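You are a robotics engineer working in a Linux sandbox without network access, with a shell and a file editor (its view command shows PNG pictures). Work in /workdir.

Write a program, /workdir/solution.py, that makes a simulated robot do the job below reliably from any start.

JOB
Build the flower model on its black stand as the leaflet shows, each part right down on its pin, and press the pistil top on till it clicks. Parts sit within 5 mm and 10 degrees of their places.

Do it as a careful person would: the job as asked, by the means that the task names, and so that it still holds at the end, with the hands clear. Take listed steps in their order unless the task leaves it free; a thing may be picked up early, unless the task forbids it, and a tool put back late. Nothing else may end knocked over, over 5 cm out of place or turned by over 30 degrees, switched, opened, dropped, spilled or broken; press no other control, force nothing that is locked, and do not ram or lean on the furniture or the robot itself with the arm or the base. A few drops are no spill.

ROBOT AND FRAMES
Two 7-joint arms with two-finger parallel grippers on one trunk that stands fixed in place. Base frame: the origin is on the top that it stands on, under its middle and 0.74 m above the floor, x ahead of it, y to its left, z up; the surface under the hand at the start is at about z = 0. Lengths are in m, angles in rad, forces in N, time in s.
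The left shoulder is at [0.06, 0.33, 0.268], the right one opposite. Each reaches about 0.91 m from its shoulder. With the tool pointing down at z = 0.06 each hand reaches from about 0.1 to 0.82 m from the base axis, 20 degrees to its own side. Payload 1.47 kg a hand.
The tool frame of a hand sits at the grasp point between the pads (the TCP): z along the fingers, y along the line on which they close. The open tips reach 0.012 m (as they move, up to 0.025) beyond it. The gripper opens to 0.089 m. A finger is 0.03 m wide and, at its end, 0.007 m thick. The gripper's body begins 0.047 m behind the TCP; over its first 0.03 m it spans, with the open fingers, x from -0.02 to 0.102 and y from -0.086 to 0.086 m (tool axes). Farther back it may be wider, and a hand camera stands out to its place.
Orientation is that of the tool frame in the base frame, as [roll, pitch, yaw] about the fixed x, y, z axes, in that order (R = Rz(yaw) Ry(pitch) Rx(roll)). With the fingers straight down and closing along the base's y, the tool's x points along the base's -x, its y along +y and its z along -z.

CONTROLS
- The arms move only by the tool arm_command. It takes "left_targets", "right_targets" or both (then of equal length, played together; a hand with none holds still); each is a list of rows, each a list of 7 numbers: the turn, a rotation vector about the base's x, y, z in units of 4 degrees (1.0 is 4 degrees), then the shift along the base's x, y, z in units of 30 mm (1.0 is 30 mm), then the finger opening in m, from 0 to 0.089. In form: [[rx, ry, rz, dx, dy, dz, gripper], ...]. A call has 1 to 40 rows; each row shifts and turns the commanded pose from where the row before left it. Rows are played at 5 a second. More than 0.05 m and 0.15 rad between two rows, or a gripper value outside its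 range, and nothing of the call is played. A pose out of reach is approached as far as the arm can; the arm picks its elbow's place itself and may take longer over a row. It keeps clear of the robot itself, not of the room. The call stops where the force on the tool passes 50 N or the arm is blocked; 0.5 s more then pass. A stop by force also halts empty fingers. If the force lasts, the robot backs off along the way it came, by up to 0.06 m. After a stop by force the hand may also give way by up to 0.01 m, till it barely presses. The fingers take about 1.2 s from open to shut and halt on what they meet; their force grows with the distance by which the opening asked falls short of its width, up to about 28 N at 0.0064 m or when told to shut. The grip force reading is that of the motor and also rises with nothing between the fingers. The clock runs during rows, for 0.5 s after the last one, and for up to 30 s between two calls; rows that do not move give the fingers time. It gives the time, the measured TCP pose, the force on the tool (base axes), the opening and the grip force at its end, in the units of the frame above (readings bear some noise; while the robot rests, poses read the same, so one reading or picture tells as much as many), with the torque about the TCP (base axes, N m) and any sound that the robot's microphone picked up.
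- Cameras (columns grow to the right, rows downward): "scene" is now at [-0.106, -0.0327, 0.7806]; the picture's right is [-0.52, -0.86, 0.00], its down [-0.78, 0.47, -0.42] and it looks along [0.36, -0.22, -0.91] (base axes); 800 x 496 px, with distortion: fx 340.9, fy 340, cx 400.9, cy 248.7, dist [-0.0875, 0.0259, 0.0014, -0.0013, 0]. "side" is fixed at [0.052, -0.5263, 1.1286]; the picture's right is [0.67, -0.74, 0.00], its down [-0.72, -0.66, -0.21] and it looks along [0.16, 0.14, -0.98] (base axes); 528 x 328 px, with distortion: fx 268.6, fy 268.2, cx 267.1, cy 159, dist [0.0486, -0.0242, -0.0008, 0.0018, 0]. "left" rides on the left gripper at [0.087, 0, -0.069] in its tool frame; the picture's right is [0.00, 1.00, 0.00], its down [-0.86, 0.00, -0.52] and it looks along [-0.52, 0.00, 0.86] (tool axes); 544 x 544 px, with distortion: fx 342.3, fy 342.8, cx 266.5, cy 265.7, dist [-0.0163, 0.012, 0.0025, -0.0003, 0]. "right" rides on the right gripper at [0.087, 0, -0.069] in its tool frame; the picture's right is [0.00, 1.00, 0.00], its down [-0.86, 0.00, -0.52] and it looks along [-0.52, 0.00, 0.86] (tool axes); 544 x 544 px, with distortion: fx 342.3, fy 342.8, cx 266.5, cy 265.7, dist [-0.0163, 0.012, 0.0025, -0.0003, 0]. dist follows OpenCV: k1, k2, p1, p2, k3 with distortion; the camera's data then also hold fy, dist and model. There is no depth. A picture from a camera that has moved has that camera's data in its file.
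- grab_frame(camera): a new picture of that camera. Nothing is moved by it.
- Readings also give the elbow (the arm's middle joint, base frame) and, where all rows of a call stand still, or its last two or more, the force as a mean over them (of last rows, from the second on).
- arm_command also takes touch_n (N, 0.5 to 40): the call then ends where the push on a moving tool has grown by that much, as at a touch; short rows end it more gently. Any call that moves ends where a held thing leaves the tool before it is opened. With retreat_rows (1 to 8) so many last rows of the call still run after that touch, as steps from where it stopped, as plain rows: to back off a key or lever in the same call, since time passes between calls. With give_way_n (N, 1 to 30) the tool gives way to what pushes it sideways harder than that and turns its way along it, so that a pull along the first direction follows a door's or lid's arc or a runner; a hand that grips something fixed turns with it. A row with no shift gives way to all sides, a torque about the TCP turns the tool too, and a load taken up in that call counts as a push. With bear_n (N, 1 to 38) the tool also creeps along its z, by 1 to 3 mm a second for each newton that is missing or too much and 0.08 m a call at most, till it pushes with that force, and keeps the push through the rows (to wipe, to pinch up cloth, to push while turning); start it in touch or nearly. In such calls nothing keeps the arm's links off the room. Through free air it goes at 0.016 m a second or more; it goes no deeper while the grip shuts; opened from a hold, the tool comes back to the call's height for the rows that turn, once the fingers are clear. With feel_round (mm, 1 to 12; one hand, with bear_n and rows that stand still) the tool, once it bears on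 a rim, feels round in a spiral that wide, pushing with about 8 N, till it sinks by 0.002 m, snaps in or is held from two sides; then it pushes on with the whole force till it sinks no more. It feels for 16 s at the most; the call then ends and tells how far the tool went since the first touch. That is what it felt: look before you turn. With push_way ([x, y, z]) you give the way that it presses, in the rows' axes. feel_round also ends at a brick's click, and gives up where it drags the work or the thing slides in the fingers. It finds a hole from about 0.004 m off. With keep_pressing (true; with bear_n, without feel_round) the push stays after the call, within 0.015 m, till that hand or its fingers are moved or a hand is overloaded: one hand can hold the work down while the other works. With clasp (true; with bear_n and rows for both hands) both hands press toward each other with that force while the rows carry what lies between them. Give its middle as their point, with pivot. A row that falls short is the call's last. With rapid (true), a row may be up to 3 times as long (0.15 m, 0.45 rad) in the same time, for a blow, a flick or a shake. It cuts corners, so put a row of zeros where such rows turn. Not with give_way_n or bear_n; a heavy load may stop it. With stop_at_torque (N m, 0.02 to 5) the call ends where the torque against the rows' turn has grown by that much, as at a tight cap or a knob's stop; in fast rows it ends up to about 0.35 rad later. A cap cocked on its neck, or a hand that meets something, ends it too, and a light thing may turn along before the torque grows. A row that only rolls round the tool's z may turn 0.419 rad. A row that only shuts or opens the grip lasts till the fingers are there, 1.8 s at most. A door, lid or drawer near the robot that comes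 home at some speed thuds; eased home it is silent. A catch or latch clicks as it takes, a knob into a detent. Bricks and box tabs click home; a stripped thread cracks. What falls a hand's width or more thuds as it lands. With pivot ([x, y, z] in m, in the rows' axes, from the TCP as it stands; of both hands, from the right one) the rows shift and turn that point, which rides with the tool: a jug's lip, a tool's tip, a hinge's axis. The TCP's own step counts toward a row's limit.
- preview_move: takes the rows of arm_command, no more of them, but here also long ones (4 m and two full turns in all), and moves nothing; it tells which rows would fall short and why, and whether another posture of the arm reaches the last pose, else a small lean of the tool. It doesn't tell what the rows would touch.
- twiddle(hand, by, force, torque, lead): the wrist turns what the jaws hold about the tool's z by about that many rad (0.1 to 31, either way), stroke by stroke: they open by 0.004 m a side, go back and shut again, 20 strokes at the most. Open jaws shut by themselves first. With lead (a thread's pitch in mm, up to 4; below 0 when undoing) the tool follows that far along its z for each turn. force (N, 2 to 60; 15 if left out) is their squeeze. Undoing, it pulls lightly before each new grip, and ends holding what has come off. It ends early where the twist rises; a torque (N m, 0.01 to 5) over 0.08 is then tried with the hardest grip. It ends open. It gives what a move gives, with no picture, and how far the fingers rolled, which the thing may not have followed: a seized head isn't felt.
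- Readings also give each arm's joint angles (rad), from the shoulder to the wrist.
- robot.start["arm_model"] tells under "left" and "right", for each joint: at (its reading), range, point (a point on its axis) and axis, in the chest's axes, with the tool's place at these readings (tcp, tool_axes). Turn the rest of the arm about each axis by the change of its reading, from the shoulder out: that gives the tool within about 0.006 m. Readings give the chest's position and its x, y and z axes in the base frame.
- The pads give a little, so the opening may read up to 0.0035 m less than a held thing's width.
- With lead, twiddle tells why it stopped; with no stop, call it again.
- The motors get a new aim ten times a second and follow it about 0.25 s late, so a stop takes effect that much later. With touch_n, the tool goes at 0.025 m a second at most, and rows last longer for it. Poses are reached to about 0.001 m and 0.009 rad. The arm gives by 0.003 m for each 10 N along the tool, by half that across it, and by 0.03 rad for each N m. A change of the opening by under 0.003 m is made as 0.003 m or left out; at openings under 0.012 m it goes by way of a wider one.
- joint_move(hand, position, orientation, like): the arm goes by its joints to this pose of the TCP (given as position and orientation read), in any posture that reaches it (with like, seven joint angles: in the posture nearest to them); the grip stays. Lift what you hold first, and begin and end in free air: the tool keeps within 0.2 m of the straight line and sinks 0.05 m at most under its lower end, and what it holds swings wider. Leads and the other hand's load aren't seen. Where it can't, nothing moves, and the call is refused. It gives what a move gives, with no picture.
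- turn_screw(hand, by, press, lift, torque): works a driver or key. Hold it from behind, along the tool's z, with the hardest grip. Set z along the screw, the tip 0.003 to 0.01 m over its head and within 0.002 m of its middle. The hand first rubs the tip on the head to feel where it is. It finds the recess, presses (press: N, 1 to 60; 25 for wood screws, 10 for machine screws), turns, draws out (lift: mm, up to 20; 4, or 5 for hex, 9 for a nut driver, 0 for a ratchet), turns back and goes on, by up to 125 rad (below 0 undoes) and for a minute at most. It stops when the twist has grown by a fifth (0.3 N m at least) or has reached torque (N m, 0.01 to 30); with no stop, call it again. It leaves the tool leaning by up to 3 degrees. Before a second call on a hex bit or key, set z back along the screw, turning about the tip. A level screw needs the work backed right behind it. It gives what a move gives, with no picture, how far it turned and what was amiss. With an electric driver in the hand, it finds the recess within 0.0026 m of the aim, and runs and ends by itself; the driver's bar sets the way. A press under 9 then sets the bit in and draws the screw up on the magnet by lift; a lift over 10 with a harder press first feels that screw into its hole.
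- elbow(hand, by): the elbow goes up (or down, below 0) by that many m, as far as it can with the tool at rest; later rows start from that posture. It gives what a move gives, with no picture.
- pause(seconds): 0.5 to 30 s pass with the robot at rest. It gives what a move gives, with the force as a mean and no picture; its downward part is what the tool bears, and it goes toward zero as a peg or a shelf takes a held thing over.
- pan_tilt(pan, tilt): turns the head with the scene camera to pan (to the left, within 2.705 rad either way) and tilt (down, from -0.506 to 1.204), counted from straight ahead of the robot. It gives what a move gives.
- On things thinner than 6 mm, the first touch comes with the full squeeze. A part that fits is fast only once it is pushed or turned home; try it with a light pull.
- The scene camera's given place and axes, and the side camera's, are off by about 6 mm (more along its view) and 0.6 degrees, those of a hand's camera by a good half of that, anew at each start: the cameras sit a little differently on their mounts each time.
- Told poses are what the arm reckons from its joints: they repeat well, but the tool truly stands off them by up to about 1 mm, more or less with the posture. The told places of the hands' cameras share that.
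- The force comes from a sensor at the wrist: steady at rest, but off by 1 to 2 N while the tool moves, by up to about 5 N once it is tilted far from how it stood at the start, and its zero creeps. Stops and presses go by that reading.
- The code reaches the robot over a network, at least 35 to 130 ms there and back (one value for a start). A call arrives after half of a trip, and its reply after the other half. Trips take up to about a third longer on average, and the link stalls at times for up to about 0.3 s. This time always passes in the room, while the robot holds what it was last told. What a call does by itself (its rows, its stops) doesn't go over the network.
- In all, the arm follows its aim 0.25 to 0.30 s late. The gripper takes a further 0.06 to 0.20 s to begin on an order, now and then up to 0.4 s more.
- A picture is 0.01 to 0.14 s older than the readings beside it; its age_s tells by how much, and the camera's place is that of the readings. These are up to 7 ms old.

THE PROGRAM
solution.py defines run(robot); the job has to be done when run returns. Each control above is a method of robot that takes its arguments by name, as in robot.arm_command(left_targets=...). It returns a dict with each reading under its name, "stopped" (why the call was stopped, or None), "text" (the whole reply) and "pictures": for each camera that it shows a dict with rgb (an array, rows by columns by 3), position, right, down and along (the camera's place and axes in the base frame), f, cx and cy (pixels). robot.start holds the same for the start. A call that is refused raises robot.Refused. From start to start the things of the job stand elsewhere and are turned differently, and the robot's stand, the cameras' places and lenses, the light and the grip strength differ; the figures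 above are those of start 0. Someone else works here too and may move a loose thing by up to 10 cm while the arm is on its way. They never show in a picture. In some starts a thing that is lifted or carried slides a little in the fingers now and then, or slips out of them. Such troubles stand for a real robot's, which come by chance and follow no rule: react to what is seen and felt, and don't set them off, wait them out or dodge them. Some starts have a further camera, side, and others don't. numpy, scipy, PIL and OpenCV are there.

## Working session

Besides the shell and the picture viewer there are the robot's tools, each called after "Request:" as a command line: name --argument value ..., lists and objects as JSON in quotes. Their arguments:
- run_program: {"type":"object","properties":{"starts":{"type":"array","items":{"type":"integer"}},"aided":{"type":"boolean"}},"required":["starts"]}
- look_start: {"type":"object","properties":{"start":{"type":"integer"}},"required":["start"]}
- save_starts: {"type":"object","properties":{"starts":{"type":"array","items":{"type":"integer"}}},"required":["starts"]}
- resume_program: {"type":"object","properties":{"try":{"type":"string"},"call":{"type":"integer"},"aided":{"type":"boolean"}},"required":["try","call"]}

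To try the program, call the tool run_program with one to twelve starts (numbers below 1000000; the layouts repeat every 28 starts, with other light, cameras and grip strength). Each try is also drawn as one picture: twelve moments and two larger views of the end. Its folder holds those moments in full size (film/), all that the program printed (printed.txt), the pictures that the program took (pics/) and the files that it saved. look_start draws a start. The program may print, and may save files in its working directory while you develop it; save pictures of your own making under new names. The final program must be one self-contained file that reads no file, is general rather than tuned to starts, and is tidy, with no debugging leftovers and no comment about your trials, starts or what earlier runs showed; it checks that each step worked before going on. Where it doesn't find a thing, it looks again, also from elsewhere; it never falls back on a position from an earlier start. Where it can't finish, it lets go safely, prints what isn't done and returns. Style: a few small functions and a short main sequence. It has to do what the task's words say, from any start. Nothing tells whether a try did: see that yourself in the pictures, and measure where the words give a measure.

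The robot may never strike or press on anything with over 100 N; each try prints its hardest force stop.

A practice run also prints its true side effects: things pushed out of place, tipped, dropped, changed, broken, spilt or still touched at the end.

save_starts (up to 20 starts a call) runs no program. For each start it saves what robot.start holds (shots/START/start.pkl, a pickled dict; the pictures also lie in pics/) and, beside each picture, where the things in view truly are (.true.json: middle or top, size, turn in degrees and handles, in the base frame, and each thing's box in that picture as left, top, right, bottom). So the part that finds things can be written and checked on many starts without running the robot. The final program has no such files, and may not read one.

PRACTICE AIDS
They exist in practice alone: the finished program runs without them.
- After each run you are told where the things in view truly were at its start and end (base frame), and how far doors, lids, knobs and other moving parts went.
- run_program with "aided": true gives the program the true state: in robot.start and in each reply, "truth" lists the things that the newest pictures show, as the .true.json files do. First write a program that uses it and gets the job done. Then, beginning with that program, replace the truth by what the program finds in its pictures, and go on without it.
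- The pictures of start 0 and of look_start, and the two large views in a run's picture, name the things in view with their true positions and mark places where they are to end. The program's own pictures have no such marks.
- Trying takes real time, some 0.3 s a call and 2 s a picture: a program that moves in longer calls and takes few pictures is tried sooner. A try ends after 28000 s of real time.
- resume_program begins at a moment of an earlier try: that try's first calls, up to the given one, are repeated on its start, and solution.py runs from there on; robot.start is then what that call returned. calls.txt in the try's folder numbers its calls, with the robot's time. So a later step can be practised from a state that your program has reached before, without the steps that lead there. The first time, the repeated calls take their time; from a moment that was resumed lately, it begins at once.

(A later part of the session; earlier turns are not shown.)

```bash
cd /workdir; ls; wc -l src/* dev/*
```

```text
dev
my
pics
runs
shots
solution.py
src
start0
   68 src/a_geometry.py
    6 src/c_vision.py
  244 src/d_arm.py
   95 dev/ba.py
    2 dev/build.sh
   14 dev/chk_cal.py
   14 dev/crop.py
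   42 dev/exp1.py
   28 dev/exp2.py
   33 dev/exp3.py
   11 dev/fit2.py
   18 dev/fit_blade.py
   41 dev/fit_finger.py
   32 dev/fit_round.py
   28 dev/fit_stand.py
   10 dev/geo.py
   17 dev/mont.py
  210 dev/mv.py
    7 dev/pm.py
    5 dev/t1.py
   15 dev/t2.py
    9 dev/t3.py
  115 dev/xlib.py
   19 dev/zoom.py
 1083 total
```

```bash
cd /workdir; cat src/a_geometry.py src/c_vision.py src/d_arm.py; cat dev/exp3.py; cat dev/build.sh
```

```text
"""Builds the flower model on its stand.

The hand cameras are calibrated on the robot's own fingers. Stand and parts are found by fitting
their shapes to the pictures. Each part is taken with a grasp that also fits its place, set on its
pin by sight and touch, pressed home and checked. Lengths are in m, the shape tables in mm.
"""
import cv2
import numpy as np
from scipy.interpolate import CubicSpline
from scipy.spatial import cKDTree
from scipy.spatial.transform import Rotation

MM = 1e-3
DEG = np.pi / 180
inv = np.linalg.inv


class Trouble(Exception):
    """A step did not work out."""


# ---------------------------------------------------------------- poses

def pose(R=None, p=(0, 0, 0)):
    T = np.eye(4)
    T[:3, 3] = p
    if R is not None:
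        T[:3, :3] = R
    return T


def shift(x=0.0, y=0.0, z=0.0):
    return pose(p=(x, y, z))


def turn(axis, angle):
    return pose(Rotation.from_euler(axis, angle).as_matrix())


def twist(step):
    """The pose of a shift and a rotation vector."""
    return pose(Rotation.from_rotvec(step[3:6]).as_matrix(), step[:3])


def untwist(T):
    return np.r_[T[:3, 3], Rotation.from_matrix(T[:3, :3]).as_rotvec()]


def apply(T, points):
    """Points moved by a pose or by each of a stack of poses."""
    return np.asarray(points) @ np.swapaxes(T[..., :3, :3], -1, -2) + T[..., None, :3, 3]


def norm(v):
    return np.linalg.norm(v, axis=-1)


def unit(v):
    return v / (norm(v)[..., None] + 1e-15)


def grid(*axes):
    return np.stack(np.meshgrid(*axes, indexing="ij"), -1).reshape(-1, len(axes))


def pointing_down(heading, lean=0.0):
    """Tool pointing down, its camera looking toward `heading`, the fingers leant that way."""
    return turn("z", heading) @ turn("y", np.pi - lean)


# ---------------------------------------------------------------- cameras

WIDE = 0.0888
MOUNT = shift(0.0867, 0, -0.0692) @ turn("y", -31.109 * DEG) @ turn("z", np.pi / 2)


# ---------------------------------------------------------------- arms

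HAND_BALLS = MM * np.array([
    (0, 0, -240, 50), (0, 0, -185, 45), (0, -18, -135, 44), (0, 18, -135, 44), (4, -28, -80, 38),
    (4, 28, -80, 38), (95, 0, -81, 24), (62, 0, -110, 18), (-40, 0, -105, 26), (0, -62, -58, 28),
    (0, 62, -58, 28), (0, -36, -12, 28), (0, 36, -12, 28), (0, 0, 5, 28)])
WRIST_BALL, HAND_BALL = 11, 15
TRUNK_BALLS = np.array([(0, 0, z, 0.05) for z in np.arange(0.0, 0.7, 0.05)] + [(-0.06, 0, 0.76, 0.13)])
WALL = 0.64


def spin(axis, angles):
    K = np.cross(np.eye(3), axis)
    a = angles[..., None, None]
    return np.eye(3) + np.sin(a) * K + (1 - np.cos(a)) * (K @ K)


def turned(R, v):
    return (R @ v[..., None])[..., 0]


def angle_about(axis, u, v):
    return np.arctan2(np.cross(u, v) @ axis, (u * v).sum(-1) - (u @ axis) * (v @ axis))


def two_angles(first, second, u, v, branch):
    """Turns about two square axes that take u to v; NaN where there are none."""
    a, b = v @ first, u @ second
    with np.errstate(invalid="ignore"):
        c = branch * np.sqrt((u * u).sum(-1) - a * a - b * b)
    mid = a[..., None] * first + b[..., None] * second + c[..., None] * np.cross(first, second)
    return angle_about(first, mid, v), angle_about(second, u, mid)


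class Chain:
    """Kinematics of one arm, with balls that cover its links."""

    def __init__(self, start, hand):
        model, chest = start["arm_model"][hand], np.array(start["chest position"])
        self.at, self.limits = np.array(model["at"]), np.array(model["range"])
        self.points, self.axes = model["point"] + chest, unit(np.array(model["axis"]))
        axes = Rotation.from_matrix(np.transpose(model["tool_axes"])).as_matrix()
        self.tool = pose(axes, model["tcp"] + chest)
        self.shoulder, _, top, elbow, wrist = self.points[:5]
        w, up = self.axes, unit(top - self.shoulder)
        back = w[4] * np.sign(w[4] @ (elbow - wrist))
        balls = [(0, self.shoulder + side * 0.05 * w[1], 0.058) for side in (-1, 1)]
        balls += [(1, self.shoulder + 0.1 * up + side * 0.04 * w[1], 0.052) for side in (-1, 1)]
        balls += [(1, self.shoulder + 0.18 * up, 0.058), (2, self.shoulder + 0.25 * up, 0.055)]
        balls += [(2, elbow + side * 0.045 * w[3], 0.056) for side in (-1, 1)]
        balls += [(3, (wrist + 0.2 * back + elbow) / 2, 0.07), (3, wrist + 0.18 * back, 0.055)]
        balls += [(4, wrist + 0.09 * back, 0.06)]
        balls += [(4, wrist + side * 0.035 * w[5], 0.05) for side in (-1, 1)]
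        balls += [(6, apply(self.tool, [ball[:3]])[0], ball[3]) for ball in HAND_BALLS]
        self.links, self.centres, self.radii = (np.array(column) for column in zip(*balls))

    def frames(self, q):
        """How far each link has moved from the model's posture, for a stack of postures."""
        frames = np.zeros(q.shape + (4, 4))
        for i in range(7):
            R = spin(self.axes[i], q[..., i] - self.at[i])
            step = frames[..., i, :, :]
            step[..., :3, :3], step[..., :3, 3], step[..., 3, 3] = R, self.points[i] - R @ self.points[i], 1
            if i:
                frames[..., i, :, :] = frames[..., i - 1, :, :] @ step
        return frames

    def forward(self, q):
        """Tool poses and ball centres for a stack of postures."""
        frames = self.frames(q)
        links = frames[..., self.links, :3, :]
        return frames[..., 6, :, :] @ self.tool, turned(links[..., :3], self.centres) + links[..., 3]

    def inverse(self, T, samples=48):
        """Postures for a stack of tool poses, by last joint and branch; NaN where none is."""
        w, (shoulder, _, _, elbow, wrist, _, flange) = self.axes, self.points
        d7 = np.linspace(*self.limits[6] * 0.94, samples)[:, None, None] - self.at[6]
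        G = (T @ inv(self.tool))[:, None, None, None]
        R = G[..., :3, :3] @ spin(w[6], -d7)
        centre = G[..., :3, :3] @ flange + G[..., :3, 3] + R @ (wrist - flange)
        reach, fore, upper = shoulder - centre, wrist - elbow, shoulder - elbow
        bend = angle_about(w[3], fore, upper)
        with np.errstate(invalid="ignore"):
            inner = np.arccos((fore @ fore + upper @ upper - norm(reach) ** 2)
                              / (2 * norm(fore) * norm(upper)))
        d4 = bend - np.sign(bend) * inner
        d5, d6 = two_angles(w[4], w[5], turned(np.swapaxes(R, -1, -2), reach),
                            spin(w[3], -d4) @ upper - fore, np.array([[1], [-1]]))
        R = R @ spin(w[5], -d6) @ spin(w[4], -d5) @ spin(w[3], -d4)
        d1, d2 = two_angles(w[0], w[1], w[2], R @ w[2], np.array([1, -1]))
        d3 = angle_about(w[2], w[1], spin(w[1], -d2) @ spin(w[0], -d1) @ R @ w[1])
        q = np.stack(np.broadcast_arrays(d1, d2, d3, d4, d5, d6, d7), -1) + self.at
        middle = self.limits.mean(1)
        q = (q - middle + np.pi) % (2 * np.pi) - np.pi + middle
        return q.reshape(len(T), -1, 7)

    def slack(self, q):
        """How far a posture is from its nearest joint limit or from a stretched elbow."""
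        ends = np.minimum(q - self.limits[:, 0], self.limits[:, 1] - q).min(-1)
        return np.minimum(ends, q[..., 3] - 0.55)


class Arm:
    """One arm: its readings, its commanded pose and its safe ways through the room."""

    def __init__(self, robot, hand, readings):
        self.robot, self.hand, self.readings = robot, hand, readings
        self.chain = Chain(robot.start, hand)
        self.column = np.array([(*self.chain.shoulder[:2], z, 0.054) for z in (0.02, 0.08, 0.14, 0.2)])
        self.aim, self.asked, self.mount = self.tool, WIDE, MOUNT
        self.other, self.load = None, np.zeros((0, 3))

    def read(self, name):
        return np.array(self.readings[f"{self.hand}_{name}"])

    @property
    def posture(self):
        return self.read("joint angles")

    @property
    def tool(self):
        return pose(Rotation.from_euler("xyz", self.read("orientation")).as_matrix(), self.read("position"))

    def call(self, control, **arguments):
        try:
            reply = getattr(self.robot, control)(**arguments)
        except self.robot.Refused as refusal:
            raise Trouble(f"the {self.hand} arm refused a move: {refusal}") from None
        self.readings.update(reply)
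        return reply

    def move(self, T, opening=None, stride=0.03, **options):
        """Goes straight to a tool pose. Tells whether it got there without a stop."""
        self.asked = self.asked if opening is None else float(np.clip(opening, 0, WIDE))
        way = T[:3, 3] - self.aim[:3, 3]
        swing = Rotation.from_matrix(T[:3, :3] @ self.aim[:3, :3].T).as_rotvec()
        count = int(np.clip(np.ceil(max(norm(way) / stride, norm(swing) / 0.12)), 1, 40))
        row = [*(swing / count / (4 * DEG)).tolist(), *(way / count / 0.03).tolist(), self.asked]
        stopped = self.call("arm_command", **{f"{self.hand}_targets": [row] * count}, **options)["stopped"]
        if stopped:
            share = np.clip((self.tool - self.aim)[:3, 3] @ way / (way @ way + 1e-12), 0, 1)
            T = pose(Rotation.from_rotvec(share * swing).as_matrix() @ self.aim[:3, :3],
                     self.aim[:3, 3] + share * way)
        astray = norm((self.tool - T)[:3, 3]) > 0.006
        self.aim = self.tool if astray else T
        return not (stopped or astray)

    def grip(self, opening):
        self.move(self.aim, opening)
        return float(self.read("opening"))

    def balls(self):
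        """Centres and radii of the whole arm as it stands."""
        return np.vstack([np.c_[self.chain.forward(self.posture)[1], self.chain.radii], self.column])

    def clearance(self, q, room, with_hand=True):
        """The least gap of each posture to the room, the other arm and the robot itself."""
        tool, centres = self.chain.forward(q)
        radii = self.chain.radii
        if with_hand and len(self.load):
            centres = np.concatenate([centres, apply(tool, self.load)], -2)
            radii = np.r_[radii, np.full(len(self.load), 0.012)]

        def gaps(mine, balls):
            apart = norm(centres[:, mine, None] - balls[..., None, :, :3])
            return (apart - radii[mine, None] - balls[..., None, :, 3]).min((1, 2))

        outer = slice(4, None if with_hand else HAND_BALL)
        free = np.minimum(room.query(centres[:, outer], distance_upper_bound=0.15)[0],
                          np.minimum(centres[:, outer, 2], WALL - centres[:, outer, 0])) - radii[outer]
        upper = np.concatenate([centres[:, :6], np.broadcast_to(radii[:6, None], (len(q), 6, 1))], -1)
        return np.min([free.min(1), gaps(outer, np.vstack([TRUNK_BALLS, self.other.balls()])),
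                       gaps(slice(WRIST_BALL, outer.stop), self.column) + 0.015,
                       gaps(slice(WRIST_BALL, None), upper) + 0.025], axis=0)

    def postures(self, path, room, near=None):
        """The best posture for the first of some tool poses that also serves the rest, and its cost."""
        q = self.chain.inverse(np.array(path))
        slack = self.chain.slack(q).min(0)
        fit = (slack > 0.08) & (np.abs(np.diff(q, axis=0)).max((0, 2), initial=0) < 1.5)
        if not fit.any():
            return None, np.inf
        q, slack = q[:, fit], slack[fit]
        gap = np.min([self.clearance(each, room, with_hand=not i) for i, each in enumerate(q)], axis=0)
        elbow = self.chain.forward(q[0])[1][:, 6:8].mean(1) - self.chain.shoulder
        travel = np.abs(q[0] - (self.posture if near is None else near)) @ [1, 1, 0.6, 1, 0.8, 0.6, 0.3]
        cost = (0.12 * travel + 3 * np.maximum(0.35 - slack, 0) + 30 * np.maximum(0.035 - gap, 0)
                + 5 * np.maximum(0.24 - elbow[:, 2], 0) + 0.15 * np.abs(q[0, :, 2])
                + np.where(gap > 0.008, 0, np.inf))
        best = cost.argmin()
        return (q[0, best], cost[best]) if np.isfinite(cost[best]) else (None, np.inf)

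    def route(self, goal, room):
        """Postures between which straight joint moves lead clear from here to the goal."""
        ends = np.array([self.posture, goal])
        margin = min(0.03, self.clearance(ends, room).min() - 0.003)

        def free(a, b):
            steps = np.linspace(a, b, 2 + int(np.abs(b - a).max() / 0.06))
            return self.clearance(steps, room).min() > margin

        random, trees = np.random.default_rng(0), [[[ends[0]]], [[ends[1]]]]
        way = list(ends) if free(*ends) else None
        for _ in range(600):
            if way:
                break
            via = ends[0] + random.random() * (ends[1] - ends[0]) + random.normal(0, 0.5, 7) * random.random()
            if self.chain.slack(via) < 0.1 or self.clearance(via[None], room)[0] < 0.03:
                continue
            nearest = [min(tree, key=lambda branch: norm(branch[-1] - via)) for tree in trees]
            linked = [free(branch[-1], via) for branch in nearest]
            if all(linked):
                way = nearest[0] + [via] + nearest[1][::-1]
            for tree, branch, link in zip(trees, nearest, linked):
                tree += [branch + [via]] * int(link)
        if not way:
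            raise Trouble(f"no free way for the {self.hand} arm")
        short = [0]
        while short[-1] < len(way) - 1:
            short.append(next((i for i in range(len(way) - 1, short[-1] + 1, -1)
                               if free(way[short[-1]], way[i])), short[-1] + 1))
        return [way[i] for i in short]

    def swing(self, start, goal):
        """A straight joint move, in pieces short enough to keep the tool near a line."""
        places = self.chain.forward(np.linspace(start, goal, 15))[0][:, :3, 3]
        off_line = norm(places - np.linspace(places[0], places[-1], 15)).max()
        if off_line > 0.12 or places[:, 2].min() < min(places[0, 2], places[-1, 2]) - 0.025:
            self.swing(start, (start + goal) / 2)
            self.swing((start + goal) / 2, goal)
            return
        T = self.chain.forward(goal)[0]
        self.call("joint_move", hand=self.hand, position=T[:3, 3].tolist(), like=goal.tolist(),
                  orientation=Rotation.from_matrix(T[:3, :3]).as_euler("xyz").tolist())
        self.aim = T if norm((self.tool - T)[:3, 3]) < 0.006 else self.tool
        if self.aim is not T:
            raise Trouble(f"the {self.hand} arm was stopped on its way")

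    def travel(self, goal, room):
        way = self.route(goal, room)
        for start, end in zip(way, way[1:]):
            self.swing(start, end)
import pickle, time
def snap(arm, name):
    r = arm.robot.grab_frame(camera=arm.hand)
    d = {k: v for k, v in arm.readings.items() if k not in ('pictures', 'arm_model', 'text', 'truth')}
    d['pic'] = dict(r['pictures'][arm.hand]); d['hand'] = arm.hand
    pickle.dump(d, open(name + '.pkl', 'wb'))
def aimed(eye, target, heading):
    z = unit(np.array(target, float) - eye); d = np.array([np.cos(heading), np.sin(heading), 0]); y = unit(d - (d @ z) * z)
    return pose(np.c_[np.cross(y, z), y, z], eye) @ inv(MOUNT)
def run(robot):
    np.set_printoptions(suppress=True, precision=2, linewidth=150)
    readings = dict(robot.start)
    L, R = Arm(robot, 'left', readings), Arm(robot, 'right', readings); L.other, R.other = R, L
    room = cKDTree(np.vstack([grid(np.arange(0.2, 0.7, .03), np.arange(-1, 1, .03), [0.12]), grid(np.arange(0.46, 0.7, .03), np.arange(-.7, 1, .03), [0.2]), grid(np.arange(0.5, 0.7, .03), np.arange(-.7, 1, .03), [0.29])]))
    for a in (L, R):
        T = a.aim.copy(); T[2, 3] = 0.37; a.move(T); T = T.copy(); T[0, 3] = min(T[0, 3], 0.38); a.move(T)
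    def park(a):
        s = np.sign(a.chain.shoulder[1])
        q, c = min((a.postures([shift(0.12, s * 0.7, 0.38) @ pointing_down(h)], room) for h in np.arange(0, 6.2, 0.78)), key=lambda t: t[1])
        a.travel(q, room)
    n = 0
    for a, ys in ((R, (-0.81, -0.62, -0.43, -0.24)), (L, (-0.05, 0.14, 0.33, 0.52))):
        park(a.other)
        spots = [(x, y) for y in ys for x in ((0.16, 0.41) if ys.index(y) % 2 else (0.41, 0.16))]
        for x, y in spots:
            if abs(abs(y) - 0.33) < 0.11 and x < 0.2: x = 0.25
            eye = np.array([x, y, 0.41]); t = time.time()
            q, c = min((a.postures([aimed(eye, (x, y, 0), h)], room) for h in np.arange(0, 6.2, 0.52)), key=lambda t: t[1])
            if q is None: print('none', x, y); continue
            t1 = time.time()
            try: a.travel(q, room)
            except Trouble as e: print(e); continue
            snap(a, f'survey_{n:02d}'); n += 1
#!/bin/bash
cd /workdir; cat src/[a-z]_*.py "$@" > solution.py
```

```bash
cd /workdir; cat dev/mv.py
```

```text
"""modelling toolkit"""
import numpy as np, cv2, pickle
from scipy.spatial.transform import Rotation as Rot
MM=1e-3
def pose(R=None,p=(0,0,0)):
    T=np.eye(4); T[:3,3]=p
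    if R is not None: T[:3,:3]=R
    return T
def turn(axis,a,p=(0,0,0)): return pose(Rot.from_euler(axis,a).as_matrix(),p)
def app(T,X): return np.asarray(X)@T[:3,:3].T+T[:3,3]
def six(z): return pose(Rot.from_rotvec(z[3:6]).as_matrix(),z[:3])
inv=np.linalg.inv
MOUNT=pose(np.array([[0,1,0],[-0.85619,0,-0.51667],[-0.51667,0,0.85619]]).T,(0.0867,0,-0.0692))
MOUNT[:3,:3]=Rot.from_matrix(MOUNT[:3,:3]).as_matrix()
def loft(rings):
    rings=np.array(rings,float); k,n=rings.shape[:2]
    V=np.vstack([rings.reshape(-1,3),rings[0].mean(0),rings[-1].mean(0)])
    a=(np.arange(k-1)[:,None]*n+np.arange(n)).ravel(); b=a-a%n+(a+1)%n
    i=np.arange(n); j=(i+1)%n; top=(k-1)*n
    F=np.vstack([np.c_[a,b,b+n],np.c_[a,b+n,a+n],np.c_[j,i,i*0+k*n],np.c_[i+top,j+top,i*0+k*n+1]])
    return V,F
def lathe(prof,n=24,sy=1):
    a=np.arange(n)*2*np.pi/n
    return loft([np.c_[r*np.cos(a),sy*r*np.sin(a),np.full(n,z)] for r,z in prof])
def taper(prof,c=(0,0)):
    return loft([[(c[0]+sx*hx,c[1]+sy*hy,z) for sx,sy in((1,1),(-1,1),(-1,-1),(1,-1))] for hx,hy,z in prof])
def box(lo,hi):
    c=(np.array(lo)+hi)/2;h=(np.array(hi)-lo)/2
    return taper([(h[0],h[1],lo[2]),(h[0],h[1],hi[2])],c)
def moved(T,s):
    return app(T,s[0]),(s[1] if np.linalg.det(T[:3,:3])>0 else s[1][:,::-1])
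def verts(solids): return np.vstack([s[0] for s in solids])
class Mesh:
    def __init__(s,solids,crease=0.85):
        off=np.cumsum([0]+[len(v) for v,_ in solids])
        s.V=verts(solids); s.F=np.vstack([f+o for (_,f),o in zip(solids,off)])
        s.solid=np.repeat(np.arange(len(solids)),np.diff(off))
        t=s.V[s.F]; n=np.cross(t[:,1]-t[:,0],t[:,2]-t[:,0]); s.N=n/(np.linalg.norm(n,axis=1)[:,None]+1e-20)
        e=np.sort(s.F[:,[0,1,1,2,2,0]].reshape(-1,2),axis=1); o=np.lexsort(e.T)
        s.E=e[o[::2]]; s.EF=(o//3).reshape(-1,2)
        s.crease=(s.N[s.EF[:,0]]*s.N[s.EF[:,1]]).sum(1)<crease
class View:
    def __init__(s,pic,T):
        s.rgb=pic['rgb']; s.T=T; s.f=np.array([pic['f'],pic['fy']]); s.c=np.array([pic['cx'],pic['cy']]); s.d=pic['dist']
        x=s.rgb.astype(np.float32)+12; t=x.sum(2)
        s.feat=cv2.GaussianBlur(np.dstack([np.sqrt(t/400),4*(x[...,1]-x[...,0])/t,4*(x[...,2]-x[...,1])/t]),(0,0),0.6)
    def px(s,X):
        x,y=X[:,0]/X[:,2],X[:,1]/X[:,2]; r=np.minimum(x*x+y*y,2); k=1+s.d[0]*r+s.d[1]*r*r
        return np.c_[x*k+2*s.d[2]*x*y+s.d[3]*(r+2*x*x),y*k+s.d[2]*(r+2*y*y)+2*s.d[3]*x*y]*s.f+s.c
    def proj(s,X): return s.px(app(inv(s.T),X))
    def ray(s,uv):
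        K=np.array([[s.f[0],0,s.c[0]],[0,s.f[1],s.c[1]],[0,0,1]])
        n=cv2.undistortPoints(np.array(uv,float).reshape(-1,1,2),K,np.array(s.d,float)).reshape(-1,2)
        return np.c_[n,np.ones(len(n))]@s.T[:3,:3].T
def hidden(X,tris,slack=0.0006):
    """X, tris in camera frame"""
    tris=tris[(tris[:,:,2]>0.005).all(1)]
    n=np.cross(tris[:,1]-tris[:,0],tris[:,2]-tris[:,0]); d=(n*tris[:,0]).sum(1)
    tris,n,d=tris[d<-1e-16],n[d<-1e-16],d[d<-1e-16]
    X32=X.astype(np.float32)
    ins=np.ones((len(X),len(tris)),bool)
    for k in range(3): ins&=X32@np.cross(tris[:,k],tris[:,(k+1)%3]).astype(np.float32).T<0
    i,j=np.nonzero(ins)
    t=d[j]/(X[i]*n[j]).sum(1)
    out=np.zeros(len(X),bool); out[i[(1-t)*X[i,2]>slack]]=True
    return out
def contour(m,T,v,occ=None,step=3.0,creases=True,rng=np.random.default_rng(0)):
    C=inv(v.T)@T; V=app(C,m.V); eye=inv(C)[:3,3]
    front=(m.N*(eye-m.V[m.F[:,0]])).sum(1)>0
    fa,fb=front[m.EF[:,0]],front[m.EF[:,1]]
    sil=fa!=fb; e=np.nonzero((sil|(creases&m.crease&fa))&(V[m.E,2]>0.02).all(1))[0]
    a,b=v.px(V[m.E[e,0]]),v.px(V[m.E[e,1]]); L=np.linalg.norm(b-a,axis=1)
    cum=np.r_[0,np.cumsum(L)]; s=np.arange(step/2,cum[-1],step); k=np.searchsorted(cum,s)-1; t=(s-cum[k])/L[k]
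    tan=(b-a)[k]/L[k,None]; n=np.c_[-tan[:,1],tan[:,0]]; e=e[k]
    X=V[m.E[e,0]]*(1-t[:,None])+V[m.E[e,1]]*t[:,None]; uv=v.px(X)
    N=(m.N[m.EF[e]].sum(1))@C[:3,:3].T
    n*=np.where(((v.px(X+N*1e-4)-uv)*n).sum(1)<0,-1,1)[:,None]
    tris=V[m.F]
    if occ is not None: tris=np.vstack([tris,app(inv(v.T),occ.reshape(-1,3)).reshape(-1,3,3)])
    ok=((uv>4)&(uv<np.array(v.rgb.shape[1::-1])-5)).all(1)
    Xo=X.copy(); Xo[:,:2]+=n*(0.3*X[:,2:]/v.f)
    ok[ok]=~hidden(Xo[ok],tris)
    return dict(e=e[ok],t=t[ok],uv=uv[ok],n=n[ok],sil=sil[e[ok]],X=X[ok])
def edges(v,uv,n,reach):
    s=np.arange(-reach-1.5,reach+1.6,0.5,dtype=np.float32)
    P=(uv[:,None]+n[:,None]*s[:,None]).astype(np.float32); tan=(n[:,None,::-1]*[1,-1]).astype(np.float32)
    prof=sum(cv2.remap(v.feat,P+k*tan,None,cv2.INTER_LINEAR,borderMode=cv2.BORDER_REPLICATE) for k in(-1,0,1))/3
    g=np.linalg.norm(prof[:,3:]-prof[:,:-3],axis=2)/1.5; s=(s[3:]+s[:-3])/2
    peak=(g[:,1:-1]>=g[:,:-2])&(g[:,1:-1]>g[:,2:])
    sc=peak*np.sqrt(g[:,1:-1])*np.exp(-0.5*(s[1:-1]/(0.8*reach))**2)
    k=sc.argmax(1)+1; i=np.arange(len(k)); a,b,c=g[i,k-1],g[i,k],g[i,k+1]
    return s[k]+0.25*np.clip((a-c)/(a-2*b+c-1e-9),-1,1),b*(sc.max(1)>0)
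def load(f,hand='right',err=np.zeros(6)):
    d=pickle.load(open(f,'rb')); p=d['pic']
    Rc=Rot.from_matrix(np.array([p['right'],p['down'],p['along']]).T).as_matrix()
    tool=pose(Rc@MOUNT[:3,:3].T,d[hand+'_position'])
    v=View(p,tool@MOUNT@six(err)); v.tool=tool; v.d_=d; v.name=f.split('/')[-1][:-4]; v.opening=d[hand+'_opening']
    return v
ERR12=np.r_[np.array([-0.47,-1.18,-0.75])*MM,np.radians([-0.006,0.334,-0.472])]
def draw(v,cs,sc=3,boxp=None,pad=25):
    uv=np.vstack([c['uv'] for c in cs]) if cs else None
    if boxp is None:
        lo=np.maximum(uv.min(0)-pad,0).astype(int); hi=np.minimum(uv.max(0)+pad,543).astype(int)
    else: lo,hi=np.array(boxp[:2]),np.array(boxp[2:])
    if sc>20: sc=sc/max(hi-lo)
    im=cv2.resize(v.rgb[lo[1]:hi[1],lo[0]:hi[0],::-1],None,fx=sc,fy=sc,interpolation=cv2.INTER_CUBIC)
    for c in cs:
        for p,s in zip((c['uv']-lo+0.5)*sc-0.5,c['sil']): cv2.circle(im,tuple((p*16).round().astype(int)),14,(255,255,0) if s else (255,0,255),-1,cv2.LINE_AA,4)
    im=im[::-1,::-1].copy(); cv2.putText(im,getattr(v,'name',''),(3,12),0,0.45,(255,0,0),1)
    return im
def sheet(ims,cols,out):
    H=max(i.shape[0] for i in ims);W=max(i.shape[1] for i in ims); rows=(len(ims)+cols-1)//cols
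    m=np.zeros((rows*H,cols*W,3),np.uint8)
    for k,i in enumerate(ims): m[k//cols*H:k//cols*H+i.shape[0],k%cols*W:k%cols*W+i.shape[1]]=i
    cv2.imwrite(out,m)
def shapefit(build,z0,sig,views,place,reaches=(6,4,3,2,2,1.5,1.5),occ=None,viewsig=(0.00025,0.0005),creases=True,step=2.5,reg=None,keep=None):
    """build(z)->solids (mm params); place(z,view)->T; sig: prior sigma per param (0 = fixed)"""
    z=np.array(z0,float); sig=np.array(sig,float); fr=np.nonzero(sig>0)[0]; nv=len(views); D=np.zeros((nv,6))
    T0=[v.T.copy() for v in views]; sv=np.repeat(viewsig,3)
    for reach in reaches:
        m=Mesh(build(z)); dz=[]
        for j in fr:
            zz=z.copy(); zz[j]+=1e-3; dz.append((zz,verts(build(zz))))
        Js=[];rs=[];ws=[]
        for i,v in enumerate(views):
            T=place(z,v); c=contour(m,T,v,None if occ is None else occ(v),step,creases)
            if keep is not None:
                k=keep(m,c,v); c={a:b[k] for a,b in c.items()}
            if len(c['t'])==0: continue
            d,g=edges(v,c['uv'],c['n'],reach)
            def pts(V): return V[m.E[c['e'],0]]*(1-c['t'][:,None])+V[m.E[c['e'],1]]*c['t'][:,None]
            J=np.zeros((len(d),len(fr)+6*nv))
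            for k,(zz,V) in enumerate(dz): J[:,k]=((v.proj(app(place(zz,v),pts(V)))-c['uv'])*c['n']).sum(1)/1e-3
            for k in range(6):
                e=np.zeros(6);e[k]=1e-6
                J[:,len(fr)+6*i+k]=((v.px(app(inv(six(e)),c['X']))-c['uv'])*c['n']).sum(1)/1e-6
            Js.append(J);rs.append(d);ws.append(np.minimum(g/0.06,1)**2)
        J=np.vstack(Js);r=np.concatenate(rs);w0=np.concatenate(ws)
        P=np.r_[1/sig[fr]**2,np.tile(1/sv**2,nv)]; x0=np.r_[(z-z0)[fr],D.ravel()]; x=np.zeros(len(P))
        Hr=np.zeros((len(P),len(P)));br=np.zeros(len(P))
        if reg is not None:
            r0=reg(z);Jr=np.array([(reg(zz)-r0)/1e-3 for zz,_ in dz]).T; Hr[:len(fr),:len(fr)]=Jr.T@Jr; br[:len(fr)]=-Jr.T@r0
        for it in range(6):
            w=w0/(1+((r-J@x)/max(0.4,reach/4))**2)
            x=np.linalg.solve(J.T@(J*w[:,None])+np.diag(P)+Hr,J.T@(w*r)-P*x0+br)
        z[fr]+=x[:len(fr)]; D+=x[len(fr):].reshape(nv,6)
        for v,T,dd in zip(views,T0,D): v.T=T@six(dd)
    print('n',len(r),'median |r|',np.median(np.abs(r-J@x)[w0>0.5]).round(3),'view corr mm',(D[:,:3].std(0)*1000).round(2))
    return z
from scipy.interpolate import CubicSpline
def blade(tab,thick,n=15,across=(-1,-0.6,0,0.6,1),notch=0):
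    """tab rows: x, z, half width, camber (mm)"""
    tab=np.asarray(tab,float); cs=CubicSpline(np.linspace(0,1,len(tab)),tab); s=np.linspace(0,1,n)
    u=np.r_[across,across[::-1]]; side=np.repeat([-0.5,0.5],len(across))*thick
    rings=[]
    for (x,z,w,c),d in zip(cs(s),cs(s,1)):
        nx,nz=np.array([-d[1],d[0]])/np.hypot(d[0],d[1]); h=side+c*u*u
        rings.append(np.c_[x+nx*h,max(w,0.2)*u,z+nz*h])
    return loft(rings)
def mm(S): return [(v*MM,f) for v,f in S]
def fingers(v,w=None):
    import fit_finger as ff
    z=[0]*6+[0,14.6,1.05,38,2.08,1.8,15.9,41,7,2.3,7.7,6.55,14,4.6]
    w=v.opening/MM if w is None else w
    S=ff.build(z)+mm([box((-15,3,-90),(15,22,-36))])
    T=pose(p=np.array([0,w/2,ff.reach(w)])*MM)
    m=Mesh([moved(M@T,s) for s in S for M in(np.eye(4),turn('z',np.pi))])
    return m.V[m.F]
def own(v): return app(v.tool,fingers(v).reshape(-1,3)).reshape(-1,3,3)
def finger_mesh(w):
    import fit_finger as ff
    S=ff.build([0]*6+[0,14.6,1.05,38,2.08,1.8,15.9,41,7,2.3,7.7,6.55,14,4.6]); w=w/MM
    return Mesh([moved(M@pose(p=np.array([0,w/2,ff.reach(w)])*MM),s) for s in S for M in(np.eye(4),turn('z',np.pi))])
def calibrate(views,verbose=True):
    import fit_finger as ff
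    v=views[0]; m=finger_mesh(v.opening); v.T=v.tool@MOUNT
    def outline(m,v):
        mask=np.zeros((544,544),np.uint8); uv=v.px(app(inv(v.T)@v.tool,m.V))
        for t in uv[m.F]: cv2.fillConvexPoly(mask,t.round().astype(np.int32),1)
        c=contour(m,v.tool,v,creases=False); o=np.clip((c['uv']+2*c['n']).round().astype(int),0,543)
        k=(mask[o[:,1],o[:,0]]==0)&(app(inv(v.tool)@v.T,c['X'])[:,2]>(ff.reach(v.opening/MM)-36)*MM)
        return {a:b[k] for a,b in c.items()}
    c=outline(m,v)
    lit=cv2.GaussianBlur(np.clip(np.percentile([w.rgb[...,0] for w in views if w.opening>0.085],70,axis=0),60,130).astype(np.float32),(0,0),1.5)
    g=np.arange(-12,12.1,1.0)*MM; S=np.stack(np.meshgrid(g,g,2*g),-1).reshape(-1,1,3)
    uv=v.px((c['X'][::2]-S).reshape(-1,3)).reshape(len(S),-1,2)
    def at(uv): q=np.clip(uv.round().astype(int),0,543); return lit[q[...,1],q[...,0]].mean(1)
    s=S[(at(uv+4*c['n'][::2])-at(uv-4*c['n'][::2])).argmax(),0]
    E=pose(p=s); prior=np.repeat([1/0.005**2,1/0.01**2],3)
    for reach in(6,5,4,3,2,1.5,1.5):
        Js=[];rs=[];ws=[]
        for v in views:
            v.T=v.tool@MOUNT@E; m=finger_mesh(v.opening); c=outline(m,v)
            o=np.clip((c['uv']+c['n']*(3+reach)).round().astype(int),0,543)
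            k=(v.rgb[o[:,1],o[:,0],0]>110)&(app(MOUNT@E,c['X'])[:,2]>(ff.reach(v.opening/MM)-39)*MM)
            X,n,uv=c['X'][k],c['n'][k],c['uv'][k]
            if k.sum()<5: continue
            d,g=edges(v,uv,n,reach)
            a=np.c_[n*v.f/X[:,2:],-(n*v.f*X[:,:2]).sum(1)/X[:,2]**2]
            Js.append(np.c_[-a,-np.cross(X,a),np.ones(len(a))]);rs.append(d);ws.append(np.minimum(g/0.06,1)**2)
        J=np.vstack(Js);r=np.concatenate(rs);w0=np.concatenate(ws)/len(views);x=np.zeros(7)
        e0=np.r_[E[:3,3],Rot.from_matrix(E[:3,:3]).as_rotvec(),0];P=np.r_[prior,1]*0.2
        for it in range(6):
            w=w0/(1+((r-J@x)/max(0.4,reach/4))**2)
            x=np.linalg.solve(J.T@(J*w[:,None])+np.diag(P),J.T@(w*r)-P*e0)
        E=E@six(x)
    e=np.r_[E[:3,3],Rot.from_matrix(E[:3,:3]).as_rotvec()]
    for v in views: v.T=v.tool@MOUNT@E
    if verbose: print('calib',s,(e[:3]/MM).round(2),np.degrees(e[3:]).round(3),'bias',x[6].round(2),'med',np.median(np.abs(r-J@x)).round(2))
    return e
```

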